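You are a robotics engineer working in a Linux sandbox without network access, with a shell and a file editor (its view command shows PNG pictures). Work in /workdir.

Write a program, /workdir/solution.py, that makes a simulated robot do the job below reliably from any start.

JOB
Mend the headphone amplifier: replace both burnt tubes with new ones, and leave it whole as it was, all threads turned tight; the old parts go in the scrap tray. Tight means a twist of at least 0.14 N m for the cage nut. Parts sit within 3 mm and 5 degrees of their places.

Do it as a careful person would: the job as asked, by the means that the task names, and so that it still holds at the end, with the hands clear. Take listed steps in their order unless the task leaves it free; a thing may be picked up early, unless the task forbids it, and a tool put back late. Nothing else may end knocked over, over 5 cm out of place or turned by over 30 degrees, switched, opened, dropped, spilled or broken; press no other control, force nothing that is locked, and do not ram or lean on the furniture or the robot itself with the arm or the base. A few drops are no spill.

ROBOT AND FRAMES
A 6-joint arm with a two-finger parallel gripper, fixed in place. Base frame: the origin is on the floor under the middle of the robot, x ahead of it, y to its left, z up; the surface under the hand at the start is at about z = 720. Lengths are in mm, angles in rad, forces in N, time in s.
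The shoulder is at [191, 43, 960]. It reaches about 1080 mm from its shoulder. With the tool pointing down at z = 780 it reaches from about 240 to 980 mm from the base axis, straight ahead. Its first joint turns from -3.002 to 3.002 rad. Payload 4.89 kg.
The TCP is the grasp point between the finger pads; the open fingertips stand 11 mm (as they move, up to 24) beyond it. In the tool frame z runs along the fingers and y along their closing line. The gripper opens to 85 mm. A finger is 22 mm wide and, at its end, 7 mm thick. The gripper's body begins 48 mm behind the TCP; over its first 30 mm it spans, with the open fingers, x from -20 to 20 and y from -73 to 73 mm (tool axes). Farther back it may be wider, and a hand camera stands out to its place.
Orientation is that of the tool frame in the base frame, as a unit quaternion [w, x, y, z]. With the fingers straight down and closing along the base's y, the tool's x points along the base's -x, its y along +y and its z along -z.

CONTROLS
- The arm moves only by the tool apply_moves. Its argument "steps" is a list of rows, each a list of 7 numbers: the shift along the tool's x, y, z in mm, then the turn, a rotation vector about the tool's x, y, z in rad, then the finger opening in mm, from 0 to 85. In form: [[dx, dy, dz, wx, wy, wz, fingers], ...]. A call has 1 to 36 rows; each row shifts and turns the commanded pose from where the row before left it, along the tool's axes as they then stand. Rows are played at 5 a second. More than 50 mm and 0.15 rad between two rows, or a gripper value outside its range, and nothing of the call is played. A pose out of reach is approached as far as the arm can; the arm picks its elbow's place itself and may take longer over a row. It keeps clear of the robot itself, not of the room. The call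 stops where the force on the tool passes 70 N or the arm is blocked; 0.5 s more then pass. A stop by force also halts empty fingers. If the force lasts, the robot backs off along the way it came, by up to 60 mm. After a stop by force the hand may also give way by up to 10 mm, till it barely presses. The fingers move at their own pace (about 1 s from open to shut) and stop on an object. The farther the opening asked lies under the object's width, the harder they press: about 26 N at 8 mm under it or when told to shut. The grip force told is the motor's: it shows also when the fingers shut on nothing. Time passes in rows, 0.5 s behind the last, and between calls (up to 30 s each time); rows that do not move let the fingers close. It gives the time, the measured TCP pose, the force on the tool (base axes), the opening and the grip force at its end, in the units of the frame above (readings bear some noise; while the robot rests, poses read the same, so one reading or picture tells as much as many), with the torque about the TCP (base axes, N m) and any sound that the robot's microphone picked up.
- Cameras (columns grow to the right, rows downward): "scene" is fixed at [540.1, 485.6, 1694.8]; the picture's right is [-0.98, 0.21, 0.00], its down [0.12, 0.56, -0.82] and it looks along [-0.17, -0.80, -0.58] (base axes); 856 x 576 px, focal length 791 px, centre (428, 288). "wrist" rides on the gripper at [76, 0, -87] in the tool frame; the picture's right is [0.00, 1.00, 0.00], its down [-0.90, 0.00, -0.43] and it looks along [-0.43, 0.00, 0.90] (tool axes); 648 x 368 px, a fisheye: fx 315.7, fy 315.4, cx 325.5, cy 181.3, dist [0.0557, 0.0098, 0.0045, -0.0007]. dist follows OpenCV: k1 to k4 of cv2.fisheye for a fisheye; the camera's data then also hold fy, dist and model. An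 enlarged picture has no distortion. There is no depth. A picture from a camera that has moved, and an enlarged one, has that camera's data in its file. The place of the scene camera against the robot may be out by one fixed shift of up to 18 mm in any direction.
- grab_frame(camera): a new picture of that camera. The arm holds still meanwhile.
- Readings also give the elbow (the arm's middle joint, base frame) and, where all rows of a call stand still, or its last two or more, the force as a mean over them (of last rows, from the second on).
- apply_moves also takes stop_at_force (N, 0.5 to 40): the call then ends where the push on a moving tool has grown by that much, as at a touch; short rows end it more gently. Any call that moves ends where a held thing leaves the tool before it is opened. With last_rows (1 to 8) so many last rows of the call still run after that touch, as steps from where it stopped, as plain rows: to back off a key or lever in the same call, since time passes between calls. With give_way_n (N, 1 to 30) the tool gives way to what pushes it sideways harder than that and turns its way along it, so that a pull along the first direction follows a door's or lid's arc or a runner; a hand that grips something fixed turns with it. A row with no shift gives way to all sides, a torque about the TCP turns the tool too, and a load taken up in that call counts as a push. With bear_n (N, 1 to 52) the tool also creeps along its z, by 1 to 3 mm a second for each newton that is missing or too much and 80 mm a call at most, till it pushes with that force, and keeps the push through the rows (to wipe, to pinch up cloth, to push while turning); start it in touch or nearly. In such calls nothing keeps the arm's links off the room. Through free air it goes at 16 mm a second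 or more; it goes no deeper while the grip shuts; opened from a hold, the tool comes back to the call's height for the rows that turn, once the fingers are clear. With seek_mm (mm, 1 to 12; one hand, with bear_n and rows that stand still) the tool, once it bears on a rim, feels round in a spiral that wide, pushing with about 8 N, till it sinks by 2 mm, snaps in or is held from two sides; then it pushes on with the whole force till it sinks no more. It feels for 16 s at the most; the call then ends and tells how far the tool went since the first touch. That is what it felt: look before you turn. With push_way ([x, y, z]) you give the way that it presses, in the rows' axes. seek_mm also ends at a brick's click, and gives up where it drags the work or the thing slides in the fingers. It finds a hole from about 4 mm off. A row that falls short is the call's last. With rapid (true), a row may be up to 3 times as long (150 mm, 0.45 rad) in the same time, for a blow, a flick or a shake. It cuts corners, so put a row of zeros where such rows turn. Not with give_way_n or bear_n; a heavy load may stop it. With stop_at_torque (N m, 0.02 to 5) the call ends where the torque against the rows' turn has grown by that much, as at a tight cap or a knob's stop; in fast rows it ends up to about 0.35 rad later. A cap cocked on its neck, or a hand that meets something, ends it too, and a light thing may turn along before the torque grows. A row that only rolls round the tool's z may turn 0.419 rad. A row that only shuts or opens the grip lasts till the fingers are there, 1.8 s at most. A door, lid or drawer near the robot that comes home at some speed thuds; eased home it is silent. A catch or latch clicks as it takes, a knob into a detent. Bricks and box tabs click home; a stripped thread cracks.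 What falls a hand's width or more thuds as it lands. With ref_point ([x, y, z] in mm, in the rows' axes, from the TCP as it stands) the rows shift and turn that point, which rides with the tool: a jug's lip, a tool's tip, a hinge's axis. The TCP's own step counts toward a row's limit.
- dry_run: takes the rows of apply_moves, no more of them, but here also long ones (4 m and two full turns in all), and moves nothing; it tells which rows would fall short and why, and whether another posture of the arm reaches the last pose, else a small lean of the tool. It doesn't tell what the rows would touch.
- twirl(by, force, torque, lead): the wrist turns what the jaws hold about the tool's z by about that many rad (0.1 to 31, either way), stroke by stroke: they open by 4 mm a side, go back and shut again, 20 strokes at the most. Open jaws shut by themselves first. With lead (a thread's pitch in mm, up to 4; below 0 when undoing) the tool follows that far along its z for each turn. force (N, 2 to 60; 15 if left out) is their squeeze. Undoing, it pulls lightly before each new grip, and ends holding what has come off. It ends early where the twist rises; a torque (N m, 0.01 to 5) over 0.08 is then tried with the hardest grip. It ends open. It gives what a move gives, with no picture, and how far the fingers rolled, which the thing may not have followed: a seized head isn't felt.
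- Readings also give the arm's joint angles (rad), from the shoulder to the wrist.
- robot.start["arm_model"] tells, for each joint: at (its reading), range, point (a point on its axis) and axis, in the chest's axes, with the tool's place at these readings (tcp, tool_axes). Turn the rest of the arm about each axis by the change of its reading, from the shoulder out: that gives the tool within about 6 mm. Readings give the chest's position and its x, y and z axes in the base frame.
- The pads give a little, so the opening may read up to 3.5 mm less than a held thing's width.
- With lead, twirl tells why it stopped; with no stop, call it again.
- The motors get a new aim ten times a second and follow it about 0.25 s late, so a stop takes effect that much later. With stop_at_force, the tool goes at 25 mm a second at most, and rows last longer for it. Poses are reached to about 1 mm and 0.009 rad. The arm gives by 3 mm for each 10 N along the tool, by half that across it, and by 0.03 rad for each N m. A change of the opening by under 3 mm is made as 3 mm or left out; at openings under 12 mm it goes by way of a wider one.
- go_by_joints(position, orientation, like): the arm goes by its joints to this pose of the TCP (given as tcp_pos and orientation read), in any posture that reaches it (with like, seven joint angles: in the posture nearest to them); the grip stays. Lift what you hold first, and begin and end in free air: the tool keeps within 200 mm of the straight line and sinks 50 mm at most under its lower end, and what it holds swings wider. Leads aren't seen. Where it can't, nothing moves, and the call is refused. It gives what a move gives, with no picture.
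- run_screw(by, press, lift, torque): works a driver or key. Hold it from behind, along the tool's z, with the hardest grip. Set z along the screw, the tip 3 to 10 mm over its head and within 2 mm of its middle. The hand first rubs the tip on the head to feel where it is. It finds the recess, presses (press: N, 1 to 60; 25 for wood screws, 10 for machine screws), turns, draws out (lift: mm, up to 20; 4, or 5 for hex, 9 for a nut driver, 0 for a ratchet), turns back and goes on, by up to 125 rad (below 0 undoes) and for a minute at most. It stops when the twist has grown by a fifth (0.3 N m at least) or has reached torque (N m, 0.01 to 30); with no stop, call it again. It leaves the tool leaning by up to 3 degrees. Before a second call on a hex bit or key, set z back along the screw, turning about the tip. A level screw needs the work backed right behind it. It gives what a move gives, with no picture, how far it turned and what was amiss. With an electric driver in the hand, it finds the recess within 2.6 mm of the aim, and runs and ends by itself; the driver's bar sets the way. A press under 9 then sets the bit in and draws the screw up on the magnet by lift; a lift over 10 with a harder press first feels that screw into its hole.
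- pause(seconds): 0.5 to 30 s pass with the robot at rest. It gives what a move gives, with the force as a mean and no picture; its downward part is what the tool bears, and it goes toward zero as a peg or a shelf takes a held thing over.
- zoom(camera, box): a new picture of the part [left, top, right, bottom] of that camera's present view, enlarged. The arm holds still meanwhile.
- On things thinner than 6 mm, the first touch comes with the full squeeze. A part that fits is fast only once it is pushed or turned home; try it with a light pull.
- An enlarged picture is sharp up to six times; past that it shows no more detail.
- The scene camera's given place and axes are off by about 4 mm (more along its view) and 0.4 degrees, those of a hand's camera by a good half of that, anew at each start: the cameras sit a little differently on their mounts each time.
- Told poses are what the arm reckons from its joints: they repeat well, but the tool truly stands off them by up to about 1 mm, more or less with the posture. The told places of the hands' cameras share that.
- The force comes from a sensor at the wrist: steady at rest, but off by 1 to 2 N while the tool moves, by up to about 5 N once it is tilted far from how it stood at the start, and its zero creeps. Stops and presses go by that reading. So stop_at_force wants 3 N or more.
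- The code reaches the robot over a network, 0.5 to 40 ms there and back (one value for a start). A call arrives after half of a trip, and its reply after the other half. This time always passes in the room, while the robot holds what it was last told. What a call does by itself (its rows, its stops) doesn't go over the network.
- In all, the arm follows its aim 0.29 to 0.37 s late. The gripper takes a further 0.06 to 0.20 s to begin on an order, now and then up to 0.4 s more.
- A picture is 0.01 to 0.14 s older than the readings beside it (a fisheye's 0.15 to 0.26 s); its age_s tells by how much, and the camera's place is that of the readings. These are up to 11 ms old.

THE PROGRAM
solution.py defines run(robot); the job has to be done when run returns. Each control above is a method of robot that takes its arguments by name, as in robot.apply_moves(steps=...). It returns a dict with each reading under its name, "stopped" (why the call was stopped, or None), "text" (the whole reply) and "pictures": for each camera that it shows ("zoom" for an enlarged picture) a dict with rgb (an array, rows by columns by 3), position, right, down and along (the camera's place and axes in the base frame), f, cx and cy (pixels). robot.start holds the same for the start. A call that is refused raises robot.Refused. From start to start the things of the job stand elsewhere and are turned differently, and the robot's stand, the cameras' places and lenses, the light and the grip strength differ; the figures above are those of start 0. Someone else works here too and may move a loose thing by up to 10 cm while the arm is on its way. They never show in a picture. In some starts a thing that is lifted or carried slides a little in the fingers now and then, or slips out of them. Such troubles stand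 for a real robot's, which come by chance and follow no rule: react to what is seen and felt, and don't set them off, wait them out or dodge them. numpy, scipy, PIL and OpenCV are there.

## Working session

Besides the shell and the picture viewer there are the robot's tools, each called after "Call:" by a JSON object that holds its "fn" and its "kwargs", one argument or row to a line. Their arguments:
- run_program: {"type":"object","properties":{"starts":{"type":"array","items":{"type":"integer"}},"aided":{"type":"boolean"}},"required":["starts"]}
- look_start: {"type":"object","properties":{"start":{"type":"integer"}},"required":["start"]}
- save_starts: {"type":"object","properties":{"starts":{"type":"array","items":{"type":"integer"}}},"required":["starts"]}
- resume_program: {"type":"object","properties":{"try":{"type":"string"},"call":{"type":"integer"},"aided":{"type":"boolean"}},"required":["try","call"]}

Start 0 reads:
time_s: 0.0
tcp_pos: [306.0, -323.4, 1177.2]
orientation: [0.0, 0.0, 1.0, 0.0]
force: [0.0, 0.0, 0.0]
torque: [0.0, 0.0, 0.0]
finger_gap: 85.1
gripper_force: 0.1
joint angles: [-1.257, -0.25, 0.0, 1.7, 1.449, 1.569, -1.257]
elbow: [33.8, 102.0, 1372.1]
chest position: [0.2, -0.1, 959.9]
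chest axes: [[1.0, 0.0004, 0.0], [-0.0004, 1.0, 0.0], [0.0, 0.0, 1.0]]
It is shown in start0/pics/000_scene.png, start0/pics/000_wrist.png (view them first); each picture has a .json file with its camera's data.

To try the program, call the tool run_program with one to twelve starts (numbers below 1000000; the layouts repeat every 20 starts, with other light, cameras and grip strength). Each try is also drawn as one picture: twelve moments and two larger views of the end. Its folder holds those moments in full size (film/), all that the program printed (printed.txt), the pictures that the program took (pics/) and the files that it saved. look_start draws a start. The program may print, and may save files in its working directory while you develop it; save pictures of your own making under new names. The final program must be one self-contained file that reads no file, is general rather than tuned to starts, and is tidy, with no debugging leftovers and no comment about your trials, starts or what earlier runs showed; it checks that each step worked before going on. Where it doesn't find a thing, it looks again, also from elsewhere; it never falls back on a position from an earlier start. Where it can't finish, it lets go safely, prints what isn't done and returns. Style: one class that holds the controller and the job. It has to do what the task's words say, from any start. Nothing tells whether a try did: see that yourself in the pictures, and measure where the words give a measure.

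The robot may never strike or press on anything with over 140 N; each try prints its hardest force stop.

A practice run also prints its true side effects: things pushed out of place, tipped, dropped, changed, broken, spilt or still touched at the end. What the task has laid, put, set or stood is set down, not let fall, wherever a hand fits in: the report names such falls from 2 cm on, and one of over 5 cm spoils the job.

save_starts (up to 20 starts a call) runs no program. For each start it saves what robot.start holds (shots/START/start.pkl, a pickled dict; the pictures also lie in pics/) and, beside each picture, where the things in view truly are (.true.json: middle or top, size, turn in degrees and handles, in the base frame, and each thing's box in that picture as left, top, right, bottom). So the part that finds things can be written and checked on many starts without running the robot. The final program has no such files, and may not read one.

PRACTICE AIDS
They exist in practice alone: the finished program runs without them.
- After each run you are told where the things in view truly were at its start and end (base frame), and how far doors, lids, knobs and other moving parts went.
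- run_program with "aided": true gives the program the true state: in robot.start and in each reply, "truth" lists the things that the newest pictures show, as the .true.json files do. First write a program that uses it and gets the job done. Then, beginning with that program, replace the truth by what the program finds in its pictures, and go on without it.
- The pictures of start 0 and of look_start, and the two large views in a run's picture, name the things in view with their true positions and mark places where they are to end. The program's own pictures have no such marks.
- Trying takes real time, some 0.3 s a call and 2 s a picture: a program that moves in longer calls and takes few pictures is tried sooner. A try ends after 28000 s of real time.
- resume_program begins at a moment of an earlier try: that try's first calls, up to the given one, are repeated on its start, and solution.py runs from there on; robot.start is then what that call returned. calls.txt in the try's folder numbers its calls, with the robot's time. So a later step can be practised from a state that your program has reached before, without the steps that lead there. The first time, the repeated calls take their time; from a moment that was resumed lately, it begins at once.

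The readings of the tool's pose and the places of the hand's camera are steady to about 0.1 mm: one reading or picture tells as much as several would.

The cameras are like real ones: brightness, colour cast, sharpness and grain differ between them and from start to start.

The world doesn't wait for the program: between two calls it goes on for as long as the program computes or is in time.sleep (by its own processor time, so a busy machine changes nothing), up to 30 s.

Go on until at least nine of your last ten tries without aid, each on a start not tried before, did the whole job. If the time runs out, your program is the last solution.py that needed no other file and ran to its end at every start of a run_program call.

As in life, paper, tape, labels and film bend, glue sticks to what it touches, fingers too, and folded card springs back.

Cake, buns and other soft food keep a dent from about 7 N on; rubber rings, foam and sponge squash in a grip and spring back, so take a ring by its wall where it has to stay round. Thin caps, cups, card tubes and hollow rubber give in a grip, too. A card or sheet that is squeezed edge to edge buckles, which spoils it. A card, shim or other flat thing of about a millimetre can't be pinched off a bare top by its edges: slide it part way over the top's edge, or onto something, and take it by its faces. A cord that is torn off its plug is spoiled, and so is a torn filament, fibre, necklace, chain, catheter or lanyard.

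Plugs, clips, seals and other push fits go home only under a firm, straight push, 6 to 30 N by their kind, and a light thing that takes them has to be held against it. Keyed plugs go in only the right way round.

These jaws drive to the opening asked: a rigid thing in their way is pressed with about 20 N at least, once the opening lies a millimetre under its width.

```bash
cd /workdir; ls -laR . | head -50; cat start0/pics/*.json; nproc; free -g; python3 -c "import numpy, scipy, cv2, PIL; print(numpy.__version__, scipy.__version__, cv2.__version__, PIL.__version__)"
```

```text
.:
total 16
drwxr-xr-x  4 agent agent 4096 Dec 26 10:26 .
drwxr-xr-x 22 root  root  4096 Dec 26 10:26 ..
drwxr-xr-x  2 agent agent 4096 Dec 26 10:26 pics
drwxr-xr-x  3 agent agent 4096 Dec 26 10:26 start0

./pics:
total 8
drwxr-xr-x 2 agent agent 4096 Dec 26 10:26 .
drwxr-xr-x 4 agent agent 4096 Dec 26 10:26 ..

./start0:
total 12
drwxr-xr-x 3 agent agent 4096 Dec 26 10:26 .
drwxr-xr-x 4 agent agent 4096 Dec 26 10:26 ..
drwxr-xr-x 2 agent agent 4096 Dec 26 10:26 pics

./start0/pics:
total 1136
drwxr-xr-x 2 agent agent   4096 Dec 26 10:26 .
drwxr-xr-x 3 agent agent   4096 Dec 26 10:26 ..
-rw-r--r-- 1 agent agent    195 Jan  1  1970 000_scene.json
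-rw-r--r-- 1 agent agent 815042 Jan  1  1970 000_scene.png
-rw-r--r-- 1 agent agent    271 Jan  1  1970 000_wrist.json
-rw-r--r-- 1 agent agent 331260 Jan  1  1970 000_wrist.png
{"position": [540.1, 485.6, 1694.8], "right": [-0.9778, 0.2095, 0.0], "down": [0.1205, 0.5624, -0.818], "along": [-0.1714, -0.7999, -0.5751], "f": 791.3, "cx": 428.0, "cy": 288.0, "age_s": 0.115}{"position": [230.8, -324.6, 1263.7], "right": [0.0001, 1.0, -0.0008], "down": [0.9027, 0.0003, 0.4305], "along": [0.4305, -0.0008, -0.9027], "f": 315.7, "cx": 325.5, "cy": 181.3, "fy": 315.4, "dist": [0.0557, 0.0098, 0.0045, -0.0007], "model": "fisheye", "age_s": 0.216}2
               total        used        free      shared  buff/cache   available
Mem:               3           0           3           0           0           3
Swap:              0           0           0
2.3.5 1.16.1 4.12.0 12.3.0
```

View /workdir/start0/pics/000_scene.png

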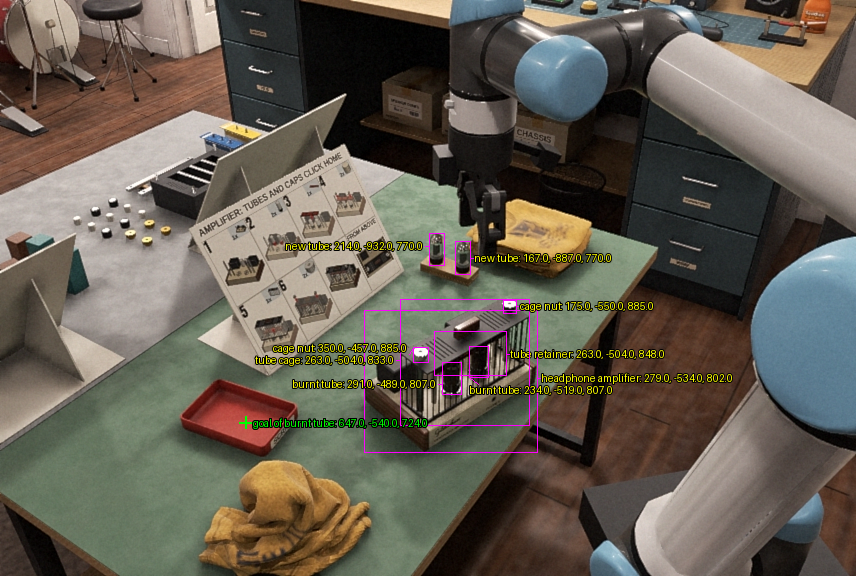

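View /workdir/start0/pics/000_wrist.png

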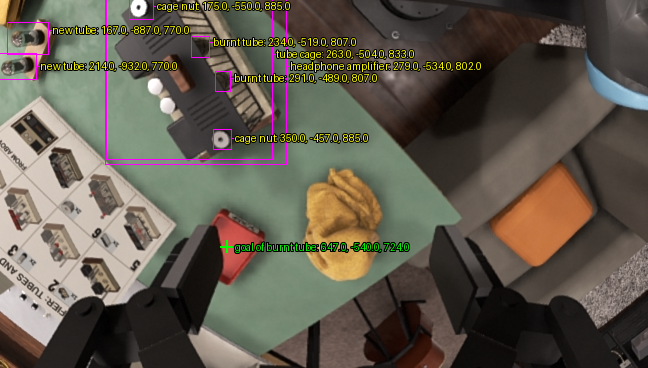

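Call:
{"fn": "save_starts", "kwargs": {
  "starts": [0,1,2,3,4,5,6,7,8,9,10,11,12,13,14,15,16,17,18,19]
}}

```text
shots/0: start.pkl, pics/000_scene.true.json, pics/000_wrist.true.json
shots/1: start.pkl, pics/000_scene.true.json, pics/000_wrist.true.json
shots/2: start.pkl, pics/000_scene.true.json, pics/000_wrist.true.json
shots/3: start.pkl, pics/000_scene.true.json, pics/000_wrist.true.json
shots/4: start.pkl, pics/000_scene.true.json, pics/000_wrist.true.json
shots/5: start.pkl, pics/000_scene.true.json, pics/000_wrist.true.json
shots/6: start.pkl, pics/000_scene.true.json, pics/000_wrist.true.json
shots/7: start.pkl, pics/000_scene.true.json, pics/000_wrist.true.json
shots/8: start.pkl, pics/000_scene.true.json, pics/000_wrist.true.json
shots/9: start.pkl, pics/000_scene.true.json, pics/000_wrist.true.json
shots/10: start.pkl, pics/000_scene.true.json, pics/000_wrist.true.json
shots/11: start.pkl, pics/000_scene.true.json, pics/000_wrist.true.json
shots/12: start.pkl, pics/000_scene.true.json, pics/000_wrist.true.json
shots/13: start.pkl, pics/000_scene.true.json, pics/000_wrist.true.json
shots/14: start.pkl, pics/000_scene.true.json, pics/000_wrist.true.json
shots/15: start.pkl, pics/000_scene.true.json, pics/000_wrist.true.json
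shots/16: start.pkl, pics/000_scene.true.json, pics/000_wrist.true.json
shots/17: start.pkl, pics/000_scene.true.json, pics/000_wrist.true.json
shots/18: start.pkl, pics/000_scene.true.json, pics/000_wrist.true.json
shots/19: start.pkl, pics/000_scene.true.json, pics/000_wrist.true.json
```

```bash
cd /workdir; ls -R shots/0; cat shots/0/pics/000_scene.true.json; echo; cat shots/0/pics/000_wrist.true.json; python3 -c "
import pickle
d=pickle.load(open('shots/0/start.pkl','rb'))
for k,v in d.items():
    if k=='pictures':
        for c,p in v.items():
            print(c,{a:(b.shape if hasattr(b,'shape') and b.ndim==3 else b) for a,b in p.items()})
    else: print(k,repr(v))
"
```

```text
shots/0:
pics
start.pkl

shots/0/pics:
000_scene.json
000_scene.png
000_scene.true.json
000_wrist.json
000_wrist.png
000_wrist.true.json
{"time_s": 0.0, "things": [{"name": "headphone amplifier", "centre": [279.0, -534.0, 802.0], "size": [264.0, 164.0, 164.0], "yaw": -152.0, "tilt": 0, "foot_top_z": [720.0, 884.0], "box": [364, 310, 537, 452]}, {"name": "tube retainer", "centre": [263.0, -504.0, 848.0], "size": [164.0, 34.0, 8.0], "yaw": -152.0, "tilt": 0, "foot_top_z": [844.0, 852.0], "box": [434, 331, 506, 375]}, {"name": "tube cage", "centre": [263.0, -504.0, 833.0], "size": [228.0, 68.0, 132.0], "yaw": -152.0, "tilt": 0, "foot_top_z": [767.0, 899.0], "box": [400, 299, 529, 425]}, {"name": "new tube", "centre": [167.0, -887.0, 770.0], "size": [32.0, 32.0, 80.0], "yaw": -133.0, "tilt": 0, "foot_top_z": [730.0, 810.0], "box": [455, 241, 470, 274]}, {"name": "new tube", "centre": [214.0, -932.0, 770.0], "size": [32.0, 32.0, 80.0], "yaw": -133.0, "tilt": 0, "foot_top_z": [730.0, 810.0], "box": [429, 233, 444, 265]}, {"name": "cage nut", "centre": [350.0, -457.0, 885.0], "size": [22.0, 22.0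, 15.0], "yaw": -152.0, "tilt": 0, "foot_top_z": [877.0, 892.0], "box": [413, 347, 428, 362]}, {"name": "cage nut", "centre": [175.0, -550.0, 885.0], "size": [22.0, 22.0, 15.0], "yaw": -152.0, "tilt": 0, "foot_top_z": [877.0, 892.0], "box": [503, 300, 516, 313]}, {"name": "burnt tube", "centre": [291.0, -489.0, 807.0], "size": [32.0, 32.0, 80.0], "yaw": -152.0, "tilt": 0, "foot_top_z": [767.0, 847.0], "box": [442, 362, 461, 394]}, {"name": "burnt tube", "centre": [234.0, -519.0, 807.0], "size": [32.0, 32.0, 80.0], "yaw": -152.0, "tilt": 0, "foot_top_z": [767.0, 847.0], "box": [469, 346, 488, 377]}, {"name": "scrap tray", "top": [647.0, -540.0, 724.0], "size": [100.0, 160.0], "yaw": -126.0}]}
{"time_s": 0.0, "things": [{"name": "headphone amplifier", "centre": [279.0, -534.0, 802.0], "size": [264.0, 164.0, 164.0], "yaw": -152.0, "tilt": 0, "foot_top_z": [720.0, 884.0], "box": [105, -29, 286, 164]}, {"name": "tube retainer", "centre": [263.0, -504.0, 848.0], "size": [164.0, 34.0, 8.0], "yaw": -152.0, "tilt": 0, "foot_top_z": [844.0, 852.0]}, {"name": "tube cage", "centre": [263.0, -504.0, 833.0], "size": [228.0, 68.0, 132.0], "yaw": -152.0, "tilt": 0, "foot_top_z": [767.0, 899.0], "box": [106, -30, 272, 159]}, {"name": "new tube", "centre": [167.0, -887.0, 770.0], "size": [32.0, 32.0, 80.0], "yaw": -133.0, "tilt": 0, "foot_top_z": [730.0, 810.0], "box": [7, 22, 48, 54]}, {"name": "new tube", "centre": [214.0, -932.0, 770.0], "size": [32.0, 32.0, 80.0], "yaw": -133.0, "tilt": 0, "foot_top_z": [730.0, 810.0], "box": [-1, 53, 36, 79]}, {"name": "cage nut", "centre": [350.0, -457.0, 885.0], "size": [22.0, 22.0, 15.0], "yaw": -152.0, "tilt": 0, "foot_top_z": [877.0, 892.0], "box": [213, 129, 231, 149]}, {"name": "cage nut", "centre": [175.0, -550.0, 885.0], "size": [22.0, 22.0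, 15.0], "yaw": -152.0, "tilt": 0, "foot_top_z": [877.0, 892.0], "box": [129, -4, 153, 19]}, {"name": "burnt tube", "centre": [291.0, -489.0, 807.0], "size": [32.0, 32.0, 80.0], "yaw": -152.0, "tilt": 0, "foot_top_z": [767.0, 847.0], "box": [215, 71, 230, 91]}, {"name": "burnt tube", "centre": [234.0, -519.0, 807.0], "size": [32.0, 32.0, 80.0], "yaw": -152.0, "tilt": 0, "foot_top_z": [767.0, 847.0], "box": [191, 36, 209, 57]}, {"name": "scrap tray", "top": [647.0, -540.0, 724.0], "size": [100.0, 160.0], "yaw": -126.0}]}stopped None
text 'time_s: 0.0\ntcp_pos: [306.0, -323.4, 1177.2]\norientation: [0.0, 0.0, 1.0, 0.0]\nforce: [0.0, 0.0, 0.0]\ntorque: [0.0, 0.0, 0.0]\nfinger_gap: 85.1\ngripper_force: 0.1\njoint angles: [-1.257, -0.25, 0.0, 1.7, 1.449, 1.569, -1.257]\nelbow: [33.8, 102.0, 1372.1]\nchest position: [0.2, -0.1, 959.9]\nchest axes: [[1.0, 0.0004, 0.0], [-0.0004, 1.0, 0.0], [0.0, 0.0, 1.0]]'
time_s 0.0
tcp_pos [306.0, -323.4, 1177.2]
orientation [0.0, 0.0, 1.0, 0.0]
force [0.0, 0.0, 0.0]
torque [0.0, 0.0, 0.0]
finger_gap 85.1
gripper_force 0.1
joint angles [-1.257, -0.25, 0.0, 1.7, 1.449, 1.569, -1.257]
elbow [33.8, 102.0, 1372.1]
chest position [0.2, -0.1, 959.9]
chest axes [[1.0, 0.0004, 0.0], [-0.0004, 1.0, 0.0], [0.0, 0.0, 1.0]]
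scene {'position': array([ 540.1,  485.6, 1694.8]), 'right': array([-0.9778,  0.2095,  0.    ]), 'down': array([ 0.1205,  0.5624, -0.818 ]), 'along': array([-0.1714, -0.7999, -0.5751]), 'f': 791.3, 'cx': 428.0, 'cy': 288.0, 'age_s': 0.115, 'rgb': (576, 856, 3)}
wrist {'position': array([ 230.8, -324.6, 1263.7]), 'right': array([ 1.e-04,  1.e+00, -8.e-04]), 'down': array([9.027e-01, 3.000e-04, 4.305e-01]), 'along': array([ 4.305e-01, -8.000e-04, -9.027e-01]), 'f': 315.7, 'cx': 325.5, 'cy': 181.3, 'fy': 315.4, 'dist': array([ 0.0557,  0.0098,  0.0045, -0.0007]), 'model': 'fisheye', 'age_s': 0.216, 'rgb': (368, 648, 3)}
arm_model {'at': [-1.25734, -0.25045, 0.0, 1.6996, 1.4488, 1.56992, -1.25751], 'range': [[-2.96706, 2.96706], [-1.65806, 1.95477], [0.0, 0.0], [0.03491, 2.86234], [-1.15192, 4.76475], [-2.96706, 2.96706], [-3.05433, 3.05433]], 'point': [[60.0, 0.0, 0.0], [191.3, 42.6, 0.0], [191.3, 42.6, 0.0], [34.2, 102.4, 411.7], [154.2, -267.8, 459.3], [275.0, -228.6, 459.3], [305.9, -323.7, 359.3]], 'axis': [[0.0, 0.0, 1.0], [0.9513, 0.3084, 0.0], [0.0, 0.0, 0.0], [0.9513, 0.3084, 0.0], [-0.9513, -0.3084, 0.0], [-0.3084, 0.9513, 0.0004], [0.0007, 0.0006, -1.0]], 'slides': [False, False, False, False, False, False, False], 'tcp': [306.0, -323.6, 217.2], 'tool_axes': [[-1.0, -0.0002, -0.0007], [-0.0002, 1.0, 0.0006], [0.0007, 0.0006, -1.0]]}
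```

```bash
cd /workdir; python3 -c "
import pickle,json
for s in range(20):
    d=pickle.load(open(f'shots/{s}/start.pkl','rb'))
    t=json.load(open(f'shots/{s}/pics/000_scene.true.json'))
    print('START',s,d['tcp_pos'],d['orientation'],d['joint angles'],d['chest position'],d['arm_model']['point'][1],'cam',d['pictures']['scene']['position'],d['pictures']['scene']['f'],d['pictures']['scene']['rgb'].shape, d['pictures']['wrist']['f'])
    for th in t['things']:
        print('   ',th['name'],th.get('centre',th.get('top')),th['size'],th['yaw'],th.get('foot_top_z'),th.get('box'))
"
python3 -c "
from PIL import Image
for k in range(0,20,4):
    im=Image.new('RGB',(856*2,576*2))
    for i in range(4):
        im.paste(Image.open(f'/workdir/shots/{k+i}/pics/000_scene.png'),((i%2)*856,(i//2)*576))
    im.save(f'/tmp/m{k}.png')
"
```

```text
START 0 [306.0, -323.4, 1177.2] [0.0, 0.0, 1.0, 0.0] [-1.257, -0.25, 0.0, 1.7, 1.449, 1.569, -1.257] [0.2, -0.1, 959.9] [191.3, 42.6, 0.0] cam [ 540.1  485.6 1694.8] 791.3 (576, 856, 3) 315.7
    headphone amplifier [279.0, -534.0, 802.0] [264.0, 164.0, 164.0] -152.0 [720.0, 884.0] [364, 310, 537, 452]
    tube retainer [263.0, -504.0, 848.0] [164.0, 34.0, 8.0] -152.0 [844.0, 852.0] [434, 331, 506, 375]
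    tube cage [263.0, -504.0, 833.0] [228.0, 68.0, 132.0] -152.0 [767.0, 899.0] [400, 299, 529, 425]
    new tube [167.0, -887.0, 770.0] [32.0, 32.0, 80.0] -133.0 [730.0, 810.0] [455, 241, 470, 274]
    new tube [214.0, -932.0, 770.0] [32.0, 32.0, 80.0] -133.0 [730.0, 810.0] [429, 233, 444, 265]
    cage nut [350.0, -457.0, 885.0] [22.0, 22.0, 15.0] -152.0 [877.0, 892.0] [413, 347, 428, 362]
    cage nut [175.0, -550.0, 885.0] [22.0, 22.0, 15.0] -152.0 [877.0, 892.0] [503, 300, 516, 313]
    burnt tube [291.0, -489.0, 807.0] [32.0, 32.0, 80.0] -152.0 [767.0, 847.0] [442, 362, 461, 394]
    burnt tube [234.0, -519.0, 807.0] [32.0, 32.0, 80.0] -152.0 [767.0, 847.0] [469, 346, 488, 377]
    scrap tray [647.0, -540.0, 724.0] [100.0, 160.0] -126.0 None None
START 1 [325.4, 460.5, 1089.2] [0.0, 0.0, 1.0, 0.0] [0.794, 0.061, 0.0, 1.646, 1.707, 1.571, 0.794] [0.4, 0.2, 960.1] [-38.4, 96.8, 0.0] cam [ 698.2 -496.9 1644.4] 791.3 (576, 856, 3) 315.7
    headphone amplifier [393.0, 425.0, 802.0] [264.0, 164.0, 164.0] -37.0 [720.0, 884.0] [341, 290, 512, 449]
    tube retainer [373.0, 398.0, 848.0] [164.0, 34.0, 8.0] -37.0 [844.0, 852.0] [371, 311, 426, 365]
    tube cage [373.0, 398.0, 833.0] [228.0, 68.0, 132.0] -37.0 [767.0, 899.0] [349, 273, 467, 419]
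    new tube [622.0, 384.0, 770.0] [32.0, 32.0, 80.0] -41.0 [730.0, 810.0] [544, 387, 568, 430]
    new tube [665.0, 434.0, 770.0] [32.0, 32.0, 80.0] -41.0 [730.0, 810.0] [577, 372, 601, 414]
    cage nut [294.0, 458.0, 885.0] [22.0, 22.0, 15.0] -37.0 [877.0, 892.0] [364, 273, 378, 287]
    cage nut [452.0, 338.0, 885.0] [22.0, 22.0, 15.0] -37.0 [877.0, 892.0] [434, 338, 450, 354]
    burnt tube [347.0, 418.0, 807.0] [32.0, 32.0, 80.0] -37.0 [767.0, 847.0] [385, 326, 404, 359]
    burnt tube [398.0, 379.0, 807.0] [32.0, 32.0, 80.0] -37.0 [767.0, 847.0] [406, 347, 427, 382]
    scrap tray [294.0, 865.0, 724.0] [100.0, 160.0] -20.0 None None
START 2 [354.0, 288.6, 1153.0] [0.0, 0.0, 1.0, 0.0] [0.445, -0.241, 0.0, 1.756, 1.513, 1.571, 0.445] [0.0, -0.0, 960.0] [0.6, 124.6, 0.0] cam [-628.8 1123.9 1983.2] 791.3 (576, 856, 3) 315.7
    headphone amplifier [655.0, 544.0, 802.0] [264.0, 164.0, 164.0] -73.0 [720.0, 884.0] [336, 260, 465, 366]
    tube retainer [622.0, 535.0, 848.0] [164.0, 34.0, 8.0] -73.0 [844.0, 852.0] [388, 275, 441, 309]
    tube cage [622.0, 535.0, 833.0] [228.0, 68.0, 132.0] -73.0 [767.0, 899.0] [362, 251, 458, 346]
    new tube [836.0, 389.0, 770.0] [32.0, 32.0, 80.0] -44.0 [730.0, 810.0] [420, 235, 432, 260]
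    new tube [882.0, 436.0, 770.0] [32.0, 32.0, 80.0] -44.0 [730.0, 810.0] [396, 230, 408, 257]
    cage nut [594.0, 629.0, 885.0] [22.0, 22.0, 15.0] -73.0 [877.0, 892.0] [372, 289, 382, 300]
    cage nut [651.0, 440.0, 885.0] [22.0, 22.0, 15.0] -73.0 [877.0, 892.0] [438, 252, 448, 262]
    burnt tube [613.0, 565.0, 807.0] [32.0, 32.0, 80.0] -73.0 [767.0, 847.0] [394, 299, 408, 323]
    burnt tube [631.0, 504.0, 807.0] [32.0, 32.0, 80.0] -73.0 [767.0, 847.0] [414, 287, 428, 310]
    scrap tray [455.0, 840.0, 724.0] [100.0, 160.0] -44.0 None None
START 3 [329.4, -411.2, 1112.6] [0.0, 0.0, 1.0, 0.0] [-1.267, -0.042, 0.0, 1.689, 1.648, 1.571, -1.267] [0.1, -0.1, 959.9] [191.7, 41.3, 0.0] cam [1378.7  119.  1273.2] 791.3 (576, 856, 3) 315.7
    headphone amplifier [315.0, -528.0, 802.0] [264.0, 164.0, 164.0] -129.0 [720.0, 884.0] [379, 300, 524, 427]
    tube retainer [289.0, -507.0, 848.0] [164.0, 34.0, 8.0] -129.0 [844.0, 852.0] [440, 301, 495, 336]
    tube cage [289.0, -507.0, 833.0] [228.0, 68.0, 132.0] -129.0 [767.0, 899.0] [425, 280, 513, 391]
    new tube [102.0, -548.0, 770.0] [32.0, 32.0, 80.0] 162.0 [730.0, 810.0] [493, 305, 503, 343]
    new tube [81.0, -611.0, 770.0] [32.0, 32.0, 80.0] 162.0 [730.0, 810.0] None
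    cage nut [351.0, -430.0, 885.0] [22.0, 22.0, 15.0] -129.0 [877.0, 892.0] [482, 307, 497, 320]
    cage nut [227.0, -584.0, 885.0] [22.0, 22.0, 15.0] -129.0 [877.0, 892.0] [439, 274, 452, 285]
    burnt tube [309.0, -482.0, 807.0] [32.0, 32.0, 80.0] -129.0 [767.0, 847.0] [462, 327, 479, 367]
    burnt tube [269.0, -532.0, 807.0] [32.0, 32.0, 80.0] -129.0 [767.0, 847.0] [449, 316, 464, 353]
    scrap tray [597.0, -574.0, 724.0] [100.0, 160.0] -159.0 None None
START 4 [-47.8, 531.6, 1112.9] [0.0, 0.0, 1.0, 0.0] [1.522, 0.082, 0.0, 1.562, 1.644, 1.571, 1.522] [0.1, -0.2, 960.2] [-77.8, 6.8, 0.0] cam [ 582.7 -274.1 1991.2] 791.3 (576, 856, 3) 315.7
    headphone amplifier [334.0, 454.0, 802.0] [264.0, 164.0, 164.0] -49.0 [720.0, 884.0] [316, 222, 461, 381]
    tube retainer [309.0, 431.0, 848.0] [164.0, 34.0, 8.0] -49.0 [844.0, 852.0] None
    tube cage [309.0, 431.0, 833.0] [228.0, 68.0, 132.0] -49.0 [767.0, 899.0] [319, 214, 415, 360]
    new tube [732.0, 290.0, 770.0] [32.0, 32.0, 80.0] -29.0 [730.0, 810.0] [582, 407, 607, 438]
    new tube [764.0, 348.0, 770.0] [32.0, 32.0, 80.0] -29.0 [730.0, 810.0] [605, 379, 630, 410]
    cage nut [243.0, 506.0, 885.0] [22.0, 22.0, 15.0] -49.0 [877.0, 892.0] [333, 217, 346, 231]
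    cage nut [374.0, 357.0, 885.0] [22.0, 22.0, 15.0] -49.0 [877.0, 892.0] [384, 302, 399, 317]
    burnt tube [287.0, 455.0, 807.0] [32.0, 32.0, 80.0] -49.0 [767.0, 847.0] None
    burnt tube [330.0, 407.0, 807.0] [32.0, 32.0, 80.0] -49.0 [767.0, 847.0] None
    scrap tray [346.0, 737.0, 724.0] [100.0, 160.0] -25.0 None NoneTraceback (most recent call last):
  File "<string>", line 8, in <module>
    print('   ',th['name'],th.get('centre',th.get('top')),th['size'],th['yaw'],th.get('foot_top_z'),th.get('box'))
                                                          ~~^^^^^^^^
KeyError: 'size'
```

```bash
cd /workdir; python3 -c "
import pickle,json
for s in range(4,20):
    d=pickle.load(open(f'shots/{s}/start.pkl','rb'))
    t=json.load(open(f'shots/{s}/pics/000_scene.true.json'))
    print('START',s,d['tcp_pos'],d['orientation'],d['joint angles'],d['arm_model']['point'][1],'cam',d['pictures']['scene']['position'],d['pictures']['scene']['f'], d['pictures']['wrist']['f'])
    for th in t['things']:
        if th['name'] in ('tube retainer','tube cage','cage nut','burnt tube'): continue
        if 'size' not in th: print(th); continue
        print('   ',th['name'],th.get('centre',th.get('top')),th['size'],th['yaw'],th.get('box'))
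"

```

```text
START 4 [-47.8, 531.6, 1112.9] [0.0, 0.0, 1.0, 0.0] [1.522, 0.082, 0.0, 1.562, 1.644, 1.571, 1.522] [-77.8, 6.8, 0.0] cam [ 582.7 -274.1 1991.2] 791.3 315.7
    headphone amplifier [334.0, 454.0, 802.0] [264.0, 164.0, 164.0] -49.0 [316, 222, 461, 381]
    new tube [732.0, 290.0, 770.0] [32.0, 32.0, 80.0] -29.0 [582, 407, 607, 438]
    new tube [764.0, 348.0, 770.0] [32.0, 32.0, 80.0] -29.0 [605, 379, 630, 410]
    scrap tray [346.0, 737.0, 724.0] [100.0, 160.0] -25.0 None
{'name': 'tour t-shirt', 'centre': [111.0, 695.0, 757.0], 'corners': [[88.0, 816.0, 726.0], [61.0, 609.0, 727.0], [138.0, 568.0, 728.0], [178.0, 787.0, 730.0]], 'top_z': 856.0, 'own_corners': [[164.0, 628.0, 722.0], [87.0, 680.0, 722.0], [172.0, 778.0, 721.0], [100.0, 601.0, 721.0]], 'lies_open': 0.17, 'neck': [98.0, 805.0, 727.0], 'box': [271, 133, 357, 239]}
START 5 [217.8, -571.6, 1124.7] [0.0, 0.0, 1.0, 0.0] [-1.529, 0.202, 0.0, 1.391, 1.595, 1.571, -1.529] [197.9, 5.7, 0.0] cam [1146.3  539.5 1156.1] 791.3 315.7
    headphone amplifier [500.0, -544.0, 802.0] [264.0, 164.0, 164.0] -101.0 [354, 301, 502, 422]
    new tube [340.0, -781.0, 770.0] [32.0, 32.0, 80.0] -131.0 None
    new tube [390.0, -825.0, 770.0] [32.0, 32.0, 80.0] -131.0 [391, 302, 407, 338]
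    retainer cap [479.0, -469.0, 860.0] [16.0, 16.0, 15.0] -101.0 [453, 318, 463, 326]
    scrap tray [778.0, -381.0, 724.0] [100.0, 160.0] -137.0 None
START 6 [564.7, -130.9, 1164.5] [0.0, 0.0, 1.0, 0.0] [-0.513, 0.03, 0.0, 1.485, 1.517, 1.571, -0.513] [127.8, 120.2, 0.0] cam [-191.9  888.8 1585.7] 791.3 315.7
    headphone amplifier [613.0, 39.0, 802.0] [264.0, 164.0, 164.0] -125.0 [387, 327, 549, 419]
    new tube [761.0, -257.0, 770.0] [32.0, 32.0, 80.0] -96.0 [503, 263, 519, 296]
    new tube [826.0, -264.0, 770.0] [32.0, 32.0, 80.0] -96.0 [483, 252, 497, 284]
    scrap tray [825.0, 329.0, 724.0] [100.0, 160.0] -66.0 None
START 7 [357.1, 410.3, 1070.6] [0.0, 0.0, 1.0, 0.0] [0.677, 0.007, 0.0, 1.749, 1.756, 1.571, 0.675] [-26.4, 107.6, 0.0] cam [ 802.3 -469.8 1412.3] 791.3 315.7
    headphone amplifier [578.0, 222.0, 802.0] [264.0, 164.0, 164.0] -91.0 [366, 304, 569, 504]
    new tube [765.0, 115.0, 770.0] [32.0, 32.0, 80.0] -48.0 [591, 459, 628, 522]
    new tube [814.0, 159.0, 770.0] [32.0, 32.0, 80.0] -48.0 [645, 444, 684, 506]
    scrap tray [376.0, 572.0, 724.0] [100.0, 160.0] -67.0 None
    scrap tray [376.0, 572.0, 734.0] [110.0, 170.0, 28.0] -67.0 [380, 214, 486, 261]
{'name': 'tour t-shirt', 'centre': [147.0, 518.0, 757.0], 'corners': [[123.0, 639.0, 726.0], [97.0, 432.0, 727.0], [173.0, 391.0, 728.0], [213.0, 611.0, 730.0]], 'top_z': 856.0, 'own_corners': [[200.0, 452.0, 722.0], [122.0, 504.0, 722.0], [207.0, 601.0, 721.0], [135.0, 424.0, 721.0]], 'lies_open': 0.17, 'neck': [133.0, 628.0, 727.0], 'box': [244, 153, 357, 269]}
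START 8 [400.5, -224.2, 1129.7] [-0.001, 0.001, 1.0, 0.001] [-0.916, -0.253, 0.0, 1.824, 1.567, 1.571, -0.916] [169.5, 83.9, 0.0] cam [ 425.3 -470.3 1729.8] 791.3 315.7
    headphone amplifier [646.0, -102.0, 802.0] [264.0, 164.0, 164.0] -87.0 [299, 265, 516, 490]
    new tube [791.0, -301.0, 770.0] [32.0, 32.0, 80.0] -86.0 [571, 402, 603, 441]
    new tube [857.0, -297.0, 770.0] [32.0, 32.0, 80.0] -86.0 [607, 371, 639, 410]
    scrap tray [887.0, 286.0, 724.0] [100.0, 160.0] -111.0 None
START 9 [243.6, 364.9, 1123.3] [0.0, 0.0, 1.0, 0.0] [0.77, -0.253, 0.0, 1.84, 1.587, 1.571, 0.77] [-36.1, 99.0, 0.0] cam [  74.6 1027.8 1946.4] 791.3 315.7
    headphone amplifier [655.0, 285.0, 802.0] [264.0, 164.0, 164.0] -27.0 [402, 284, 532, 415]
    new tube [697.0, 38.0, 770.0] [32.0, 32.0, 80.0] -92.0 [518, 242, 536, 273]
    new tube [763.0, 35.0, 770.0] [32.0, 32.0, 80.0] -92.0 [495, 226, 512, 257]
    scrap tray [788.0, 604.0, 724.0] [100.0, 160.0] -112.0 None
START 10 [-8.4, 559.8, 1141.8] [0.001, 0.0, 1.0, 0.0] [1.454, 0.133, 0.0, 1.433, 1.564, 1.573, 1.454] [-77.0, 16.2, 0.0] cam [ 461.4 -144.5 1570.1] 761.3 315.7
    headphone amplifier [508.0, 599.0, 802.0] [264.0, 164.0, 164.0] -41.0 [426, 256, 639, 445]
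    new tube [712.0, 411.0, 770.0] [32.0, 32.0, 80.0] -35.0 [675, 441, 711, 489]
    new tube [750.0, 465.0, 770.0] [32.0, 32.0, 80.0] -35.0 [700, 408, 736, 455]
    scrap tray [338.0, 896.0, 724.0] [100.0, 160.0] -54.0 None
START 11 [628.9, 2.6, 1137.3] [-0.001, 0.001, 1.0, 0.0] [-0.234, 0.145, 0.0, 1.429, 1.573, 1.571, -0.232] [91.9, 134.3, 0.0] cam [ 482.9 -594.8 1568.5] 791.3 315.7
    headphone amplifier [831.0, -93.0, 802.0] [264.0, 164.0, 164.0] -126.0 [400, 250, 546, 452]
    new tube [849.0, -299.0, 770.0] [32.0, 32.0, 80.0] -86.0 [570, 432, 605, 482]
    new tube [915.0, -294.0, 770.0] [32.0, 32.0, 80.0] -86.0 [614, 404, 650, 454]
    scrap tray [919.0, 240.0, 724.0] [100.0, 160.0] -83.0 None
START 12 [270.5, 497.0, 1169.6] [-0.001, 0.0, 1.0, -0.001] [0.92, 0.077, 0.0, 1.422, 1.496, 1.571, 0.92] [-49.7, 83.7, 0.0] cam [ 528.2  -19.8 1673. ] 791.3 315.7
    headphone amplifier [455.0, 381.0, 802.0] [264.0, 164.0, 164.0] -47.0 [324, 281, 545, 521]
    new tube [645.0, 422.0, 770.0] [32.0, 32.0, 80.0] -40.0 [570, 365, 602, 407]
    new tube [688.0, 472.0, 770.0] [32.0, 32.0, 80.0] -40.0 [607, 336, 640, 378]
    scrap tray [292.0, 856.0, 724.0] [100.0, 160.0] -31.0 None
START 13 [86.0, -553.9, 1117.3] [-0.001, -0.001, 1.0, -0.001] [-1.766, 0.11, 0.0, 1.52, 1.63, 1.573, -1.768] [195.4, -26.9, 0.0] cam [ 471.1  460.4 1907. ] 791.3 315.7
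    headphone amplifier [459.0, -408.0, 802.0] [264.0, 164.0, 164.0] -168.0 [356, 311, 519, 431]
    new tube [344.0, -721.0, 770.0] [32.0, 32.0, 80.0] -128.0 [481, 230, 497, 262]
    new tube [396.0, -761.0, 770.0] [32.0, 32.0, 80.0] -128.0 [456, 217, 471, 248]
    scrap tray [773.0, -327.0, 724.0] [100.0, 160.0] -134.0 None
    folded tour t-shirt [170.0, -793.0, 772.0] [215.0, 244.0, 21.0] -135.0 [502, 181, 638, 269]
    folded tour t-shirt [168.0, -789.0, 751.0] [215.0, 244.0, 21.0] -134.0 [503, 225, 638, 278]
START 14 [420.3, 345.9, 1160.9] [0.001, 0.001, 1.0, 0.0] [0.494, -0.024, 0.0, 1.55, 1.525, 1.571, 0.496] [-5.4, 121.5, 0.0] cam [-224.5  585.2 1590. ] 747.0 315.7
    headphone amplifier [509.0, 474.0, 802.0] [264.0, 164.0, 164.0] -74.0 [309, 232, 517, 396]
    new tube [691.0, 310.0, 770.0] [32.0, 32.0, 80.0] -47.0 [481, 193, 501, 233]
    new tube [740.0, 355.0, 770.0] [32.0, 32.0, 80.0] -47.0 [449, 178, 468, 217]
    scrap tray [299.0, 734.0, 724.0] [100.0, 160.0] -73.0 None
START 15 [378.5, 210.0, 1094.0] [0.0, 0.0, 1.0, 0.0] [0.223, -0.321, 0.0, 1.962, 1.641, 1.571, 0.225] [29.4, 134.6, 0.0] cam [ 585.8 -137.2 1969. ] 791.3 315.7
    headphone amplifier [452.0, 557.0, 802.0] [264.0, 164.0, 164.0] -22.0 [306, 265, 481, 413]
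    new tube [654.0, 427.0, 770.0] [32.0, 32.0, 80.0] -54.0 [494, 397, 515, 429]
    new tube [707.0, 466.0, 770.0] [32.0, 32.0, 80.0] -54.0 [527, 378, 549, 410]
    scrap tray [302.0, 865.0, 724.0] [100.0, 160.0] -56.0 None
START 16 [395.7, 276.6, 1143.3] [0.0, 0.0, 1.0, 0.0] [0.377, -0.185, 0.0, 1.737, 1.552, 1.571, 0.377] [9.3, 128.3, 0.0] cam [ 475.  -635.9 1543.5] 791.3 315.7
    headphone amplifier [776.0, -4.0, 802.0] [264.0, 164.0, 164.0] -127.0 [381, 254, 551, 443]
    new tube [823.0, -265.0, 770.0] [32.0, 32.0, 80.0] -87.0 [585, 454, 621, 507]
    new tube [889.0, -261.0, 770.0] [32.0, 32.0, 80.0] -87.0 [634, 434, 671, 486]
    scrap tray [875.0, 325.0, 724.0] [100.0, 160.0] -116.0 None
START 17 [537.0, 291.4, 1076.2] [0.002, -0.001, 1.0, 0.0] [0.307, 0.131, 0.0, 1.602, 1.737, 1.571, 0.305] [18.4, 131.6, 0.0] cam [-553.7  527.1 1720.2] 791.3 315.7
    headphone amplifier [393.0, 542.0, 802.0] [264.0, 164.0, 164.0] -36.0 [340, 332, 511, 491]
    new tube [750.0, 385.0, 770.0] [32.0, 32.0, 80.0] -35.0 [500, 261, 517, 295]
    new tube [789.0, 439.0, 770.0] [32.0, 32.0, 80.0] -35.0 [473, 250, 489, 283]
    scrap tray [460.0, 851.0, 724.0] [100.0, 160.0] -43.0 None
    folded tour t-shirt [829.0, 205.0, 772.0] [215.0, 244.0, 21.0] -45.0 [524, 223, 662, 299]
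    tube stand [770.0, 412.0, 730.0] [48.0, 120.0, 20.0] -35.0 [464, 272, 525, 308]
    folded tour t-shirt [825.0, 203.0, 751.0] [215.0, 244.0, 21.0] -44.0 [526, 262, 663, 309]
START 18 [281.2, -360.0, 1068.9] [0.0, 0.0, 1.0, 0.0] [-1.342, -0.204, 0.0, 1.943, 1.738, 1.571, -1.342] [194.4, 31.2, 0.0] cam [-134.6 -875.7 1152.2] 708.8 315.7
    headphone amplifier [542.0, -376.0, 802.0] [264.0, 164.0, 164.0] 164.0 [352, 305, 591, 481]
    new tube [386.0, -623.0, 770.0] [32.0, 32.0, 80.0] -139.0 [570, 479, 609, 560]
    new tube [429.0, -673.0, 770.0] [32.0, 32.0, 80.0] -139.0 [642, 478, 682, 559]
    retainer cap [618.0, -362.0, 860.0] [16.0, 16.0, 15.0] 164.0 [493, 308, 506, 316]
    retainer cap [484.0, -324.0, 860.0] [16.0, 16.0, 15.0] 164.0 [405, 328, 419, 336]
    scrap tray [769.0, -205.0, 724.0] [100.0, 160.0] -119.0 None
    folded tour t-shirt [205.0, -687.0, 772.0] [215.0, 244.0, 21.0] -135.0 [475, 569, 621, 576]
START 19 [444.9, 149.8, 1131.8] [0.001, -0.001, 1.0, 0.0] [0.042, -0.241, 0.0, 1.81, 1.569, 1.571, 0.04] [54.3, 137.9, 0.0] cam [ 262.8 -308.4 1660.4] 791.3 315.7
    headphone amplifier [679.0, 49.0, 802.0] [264.0, 164.0, 164.0] -74.0 [284, 245, 514, 430]
    new tube [740.0, -256.0, 770.0] [32.0, 32.0, 80.0] -92.0 [609, 403, 644, 446]
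    new tube [806.0, -258.0, 770.0] [32.0, 32.0, 80.0] -92.0 [637, 365, 672, 409]
    scrap tray [768.0, 290.0, 724.0] [100.0, 160.0] -86.0 None
```

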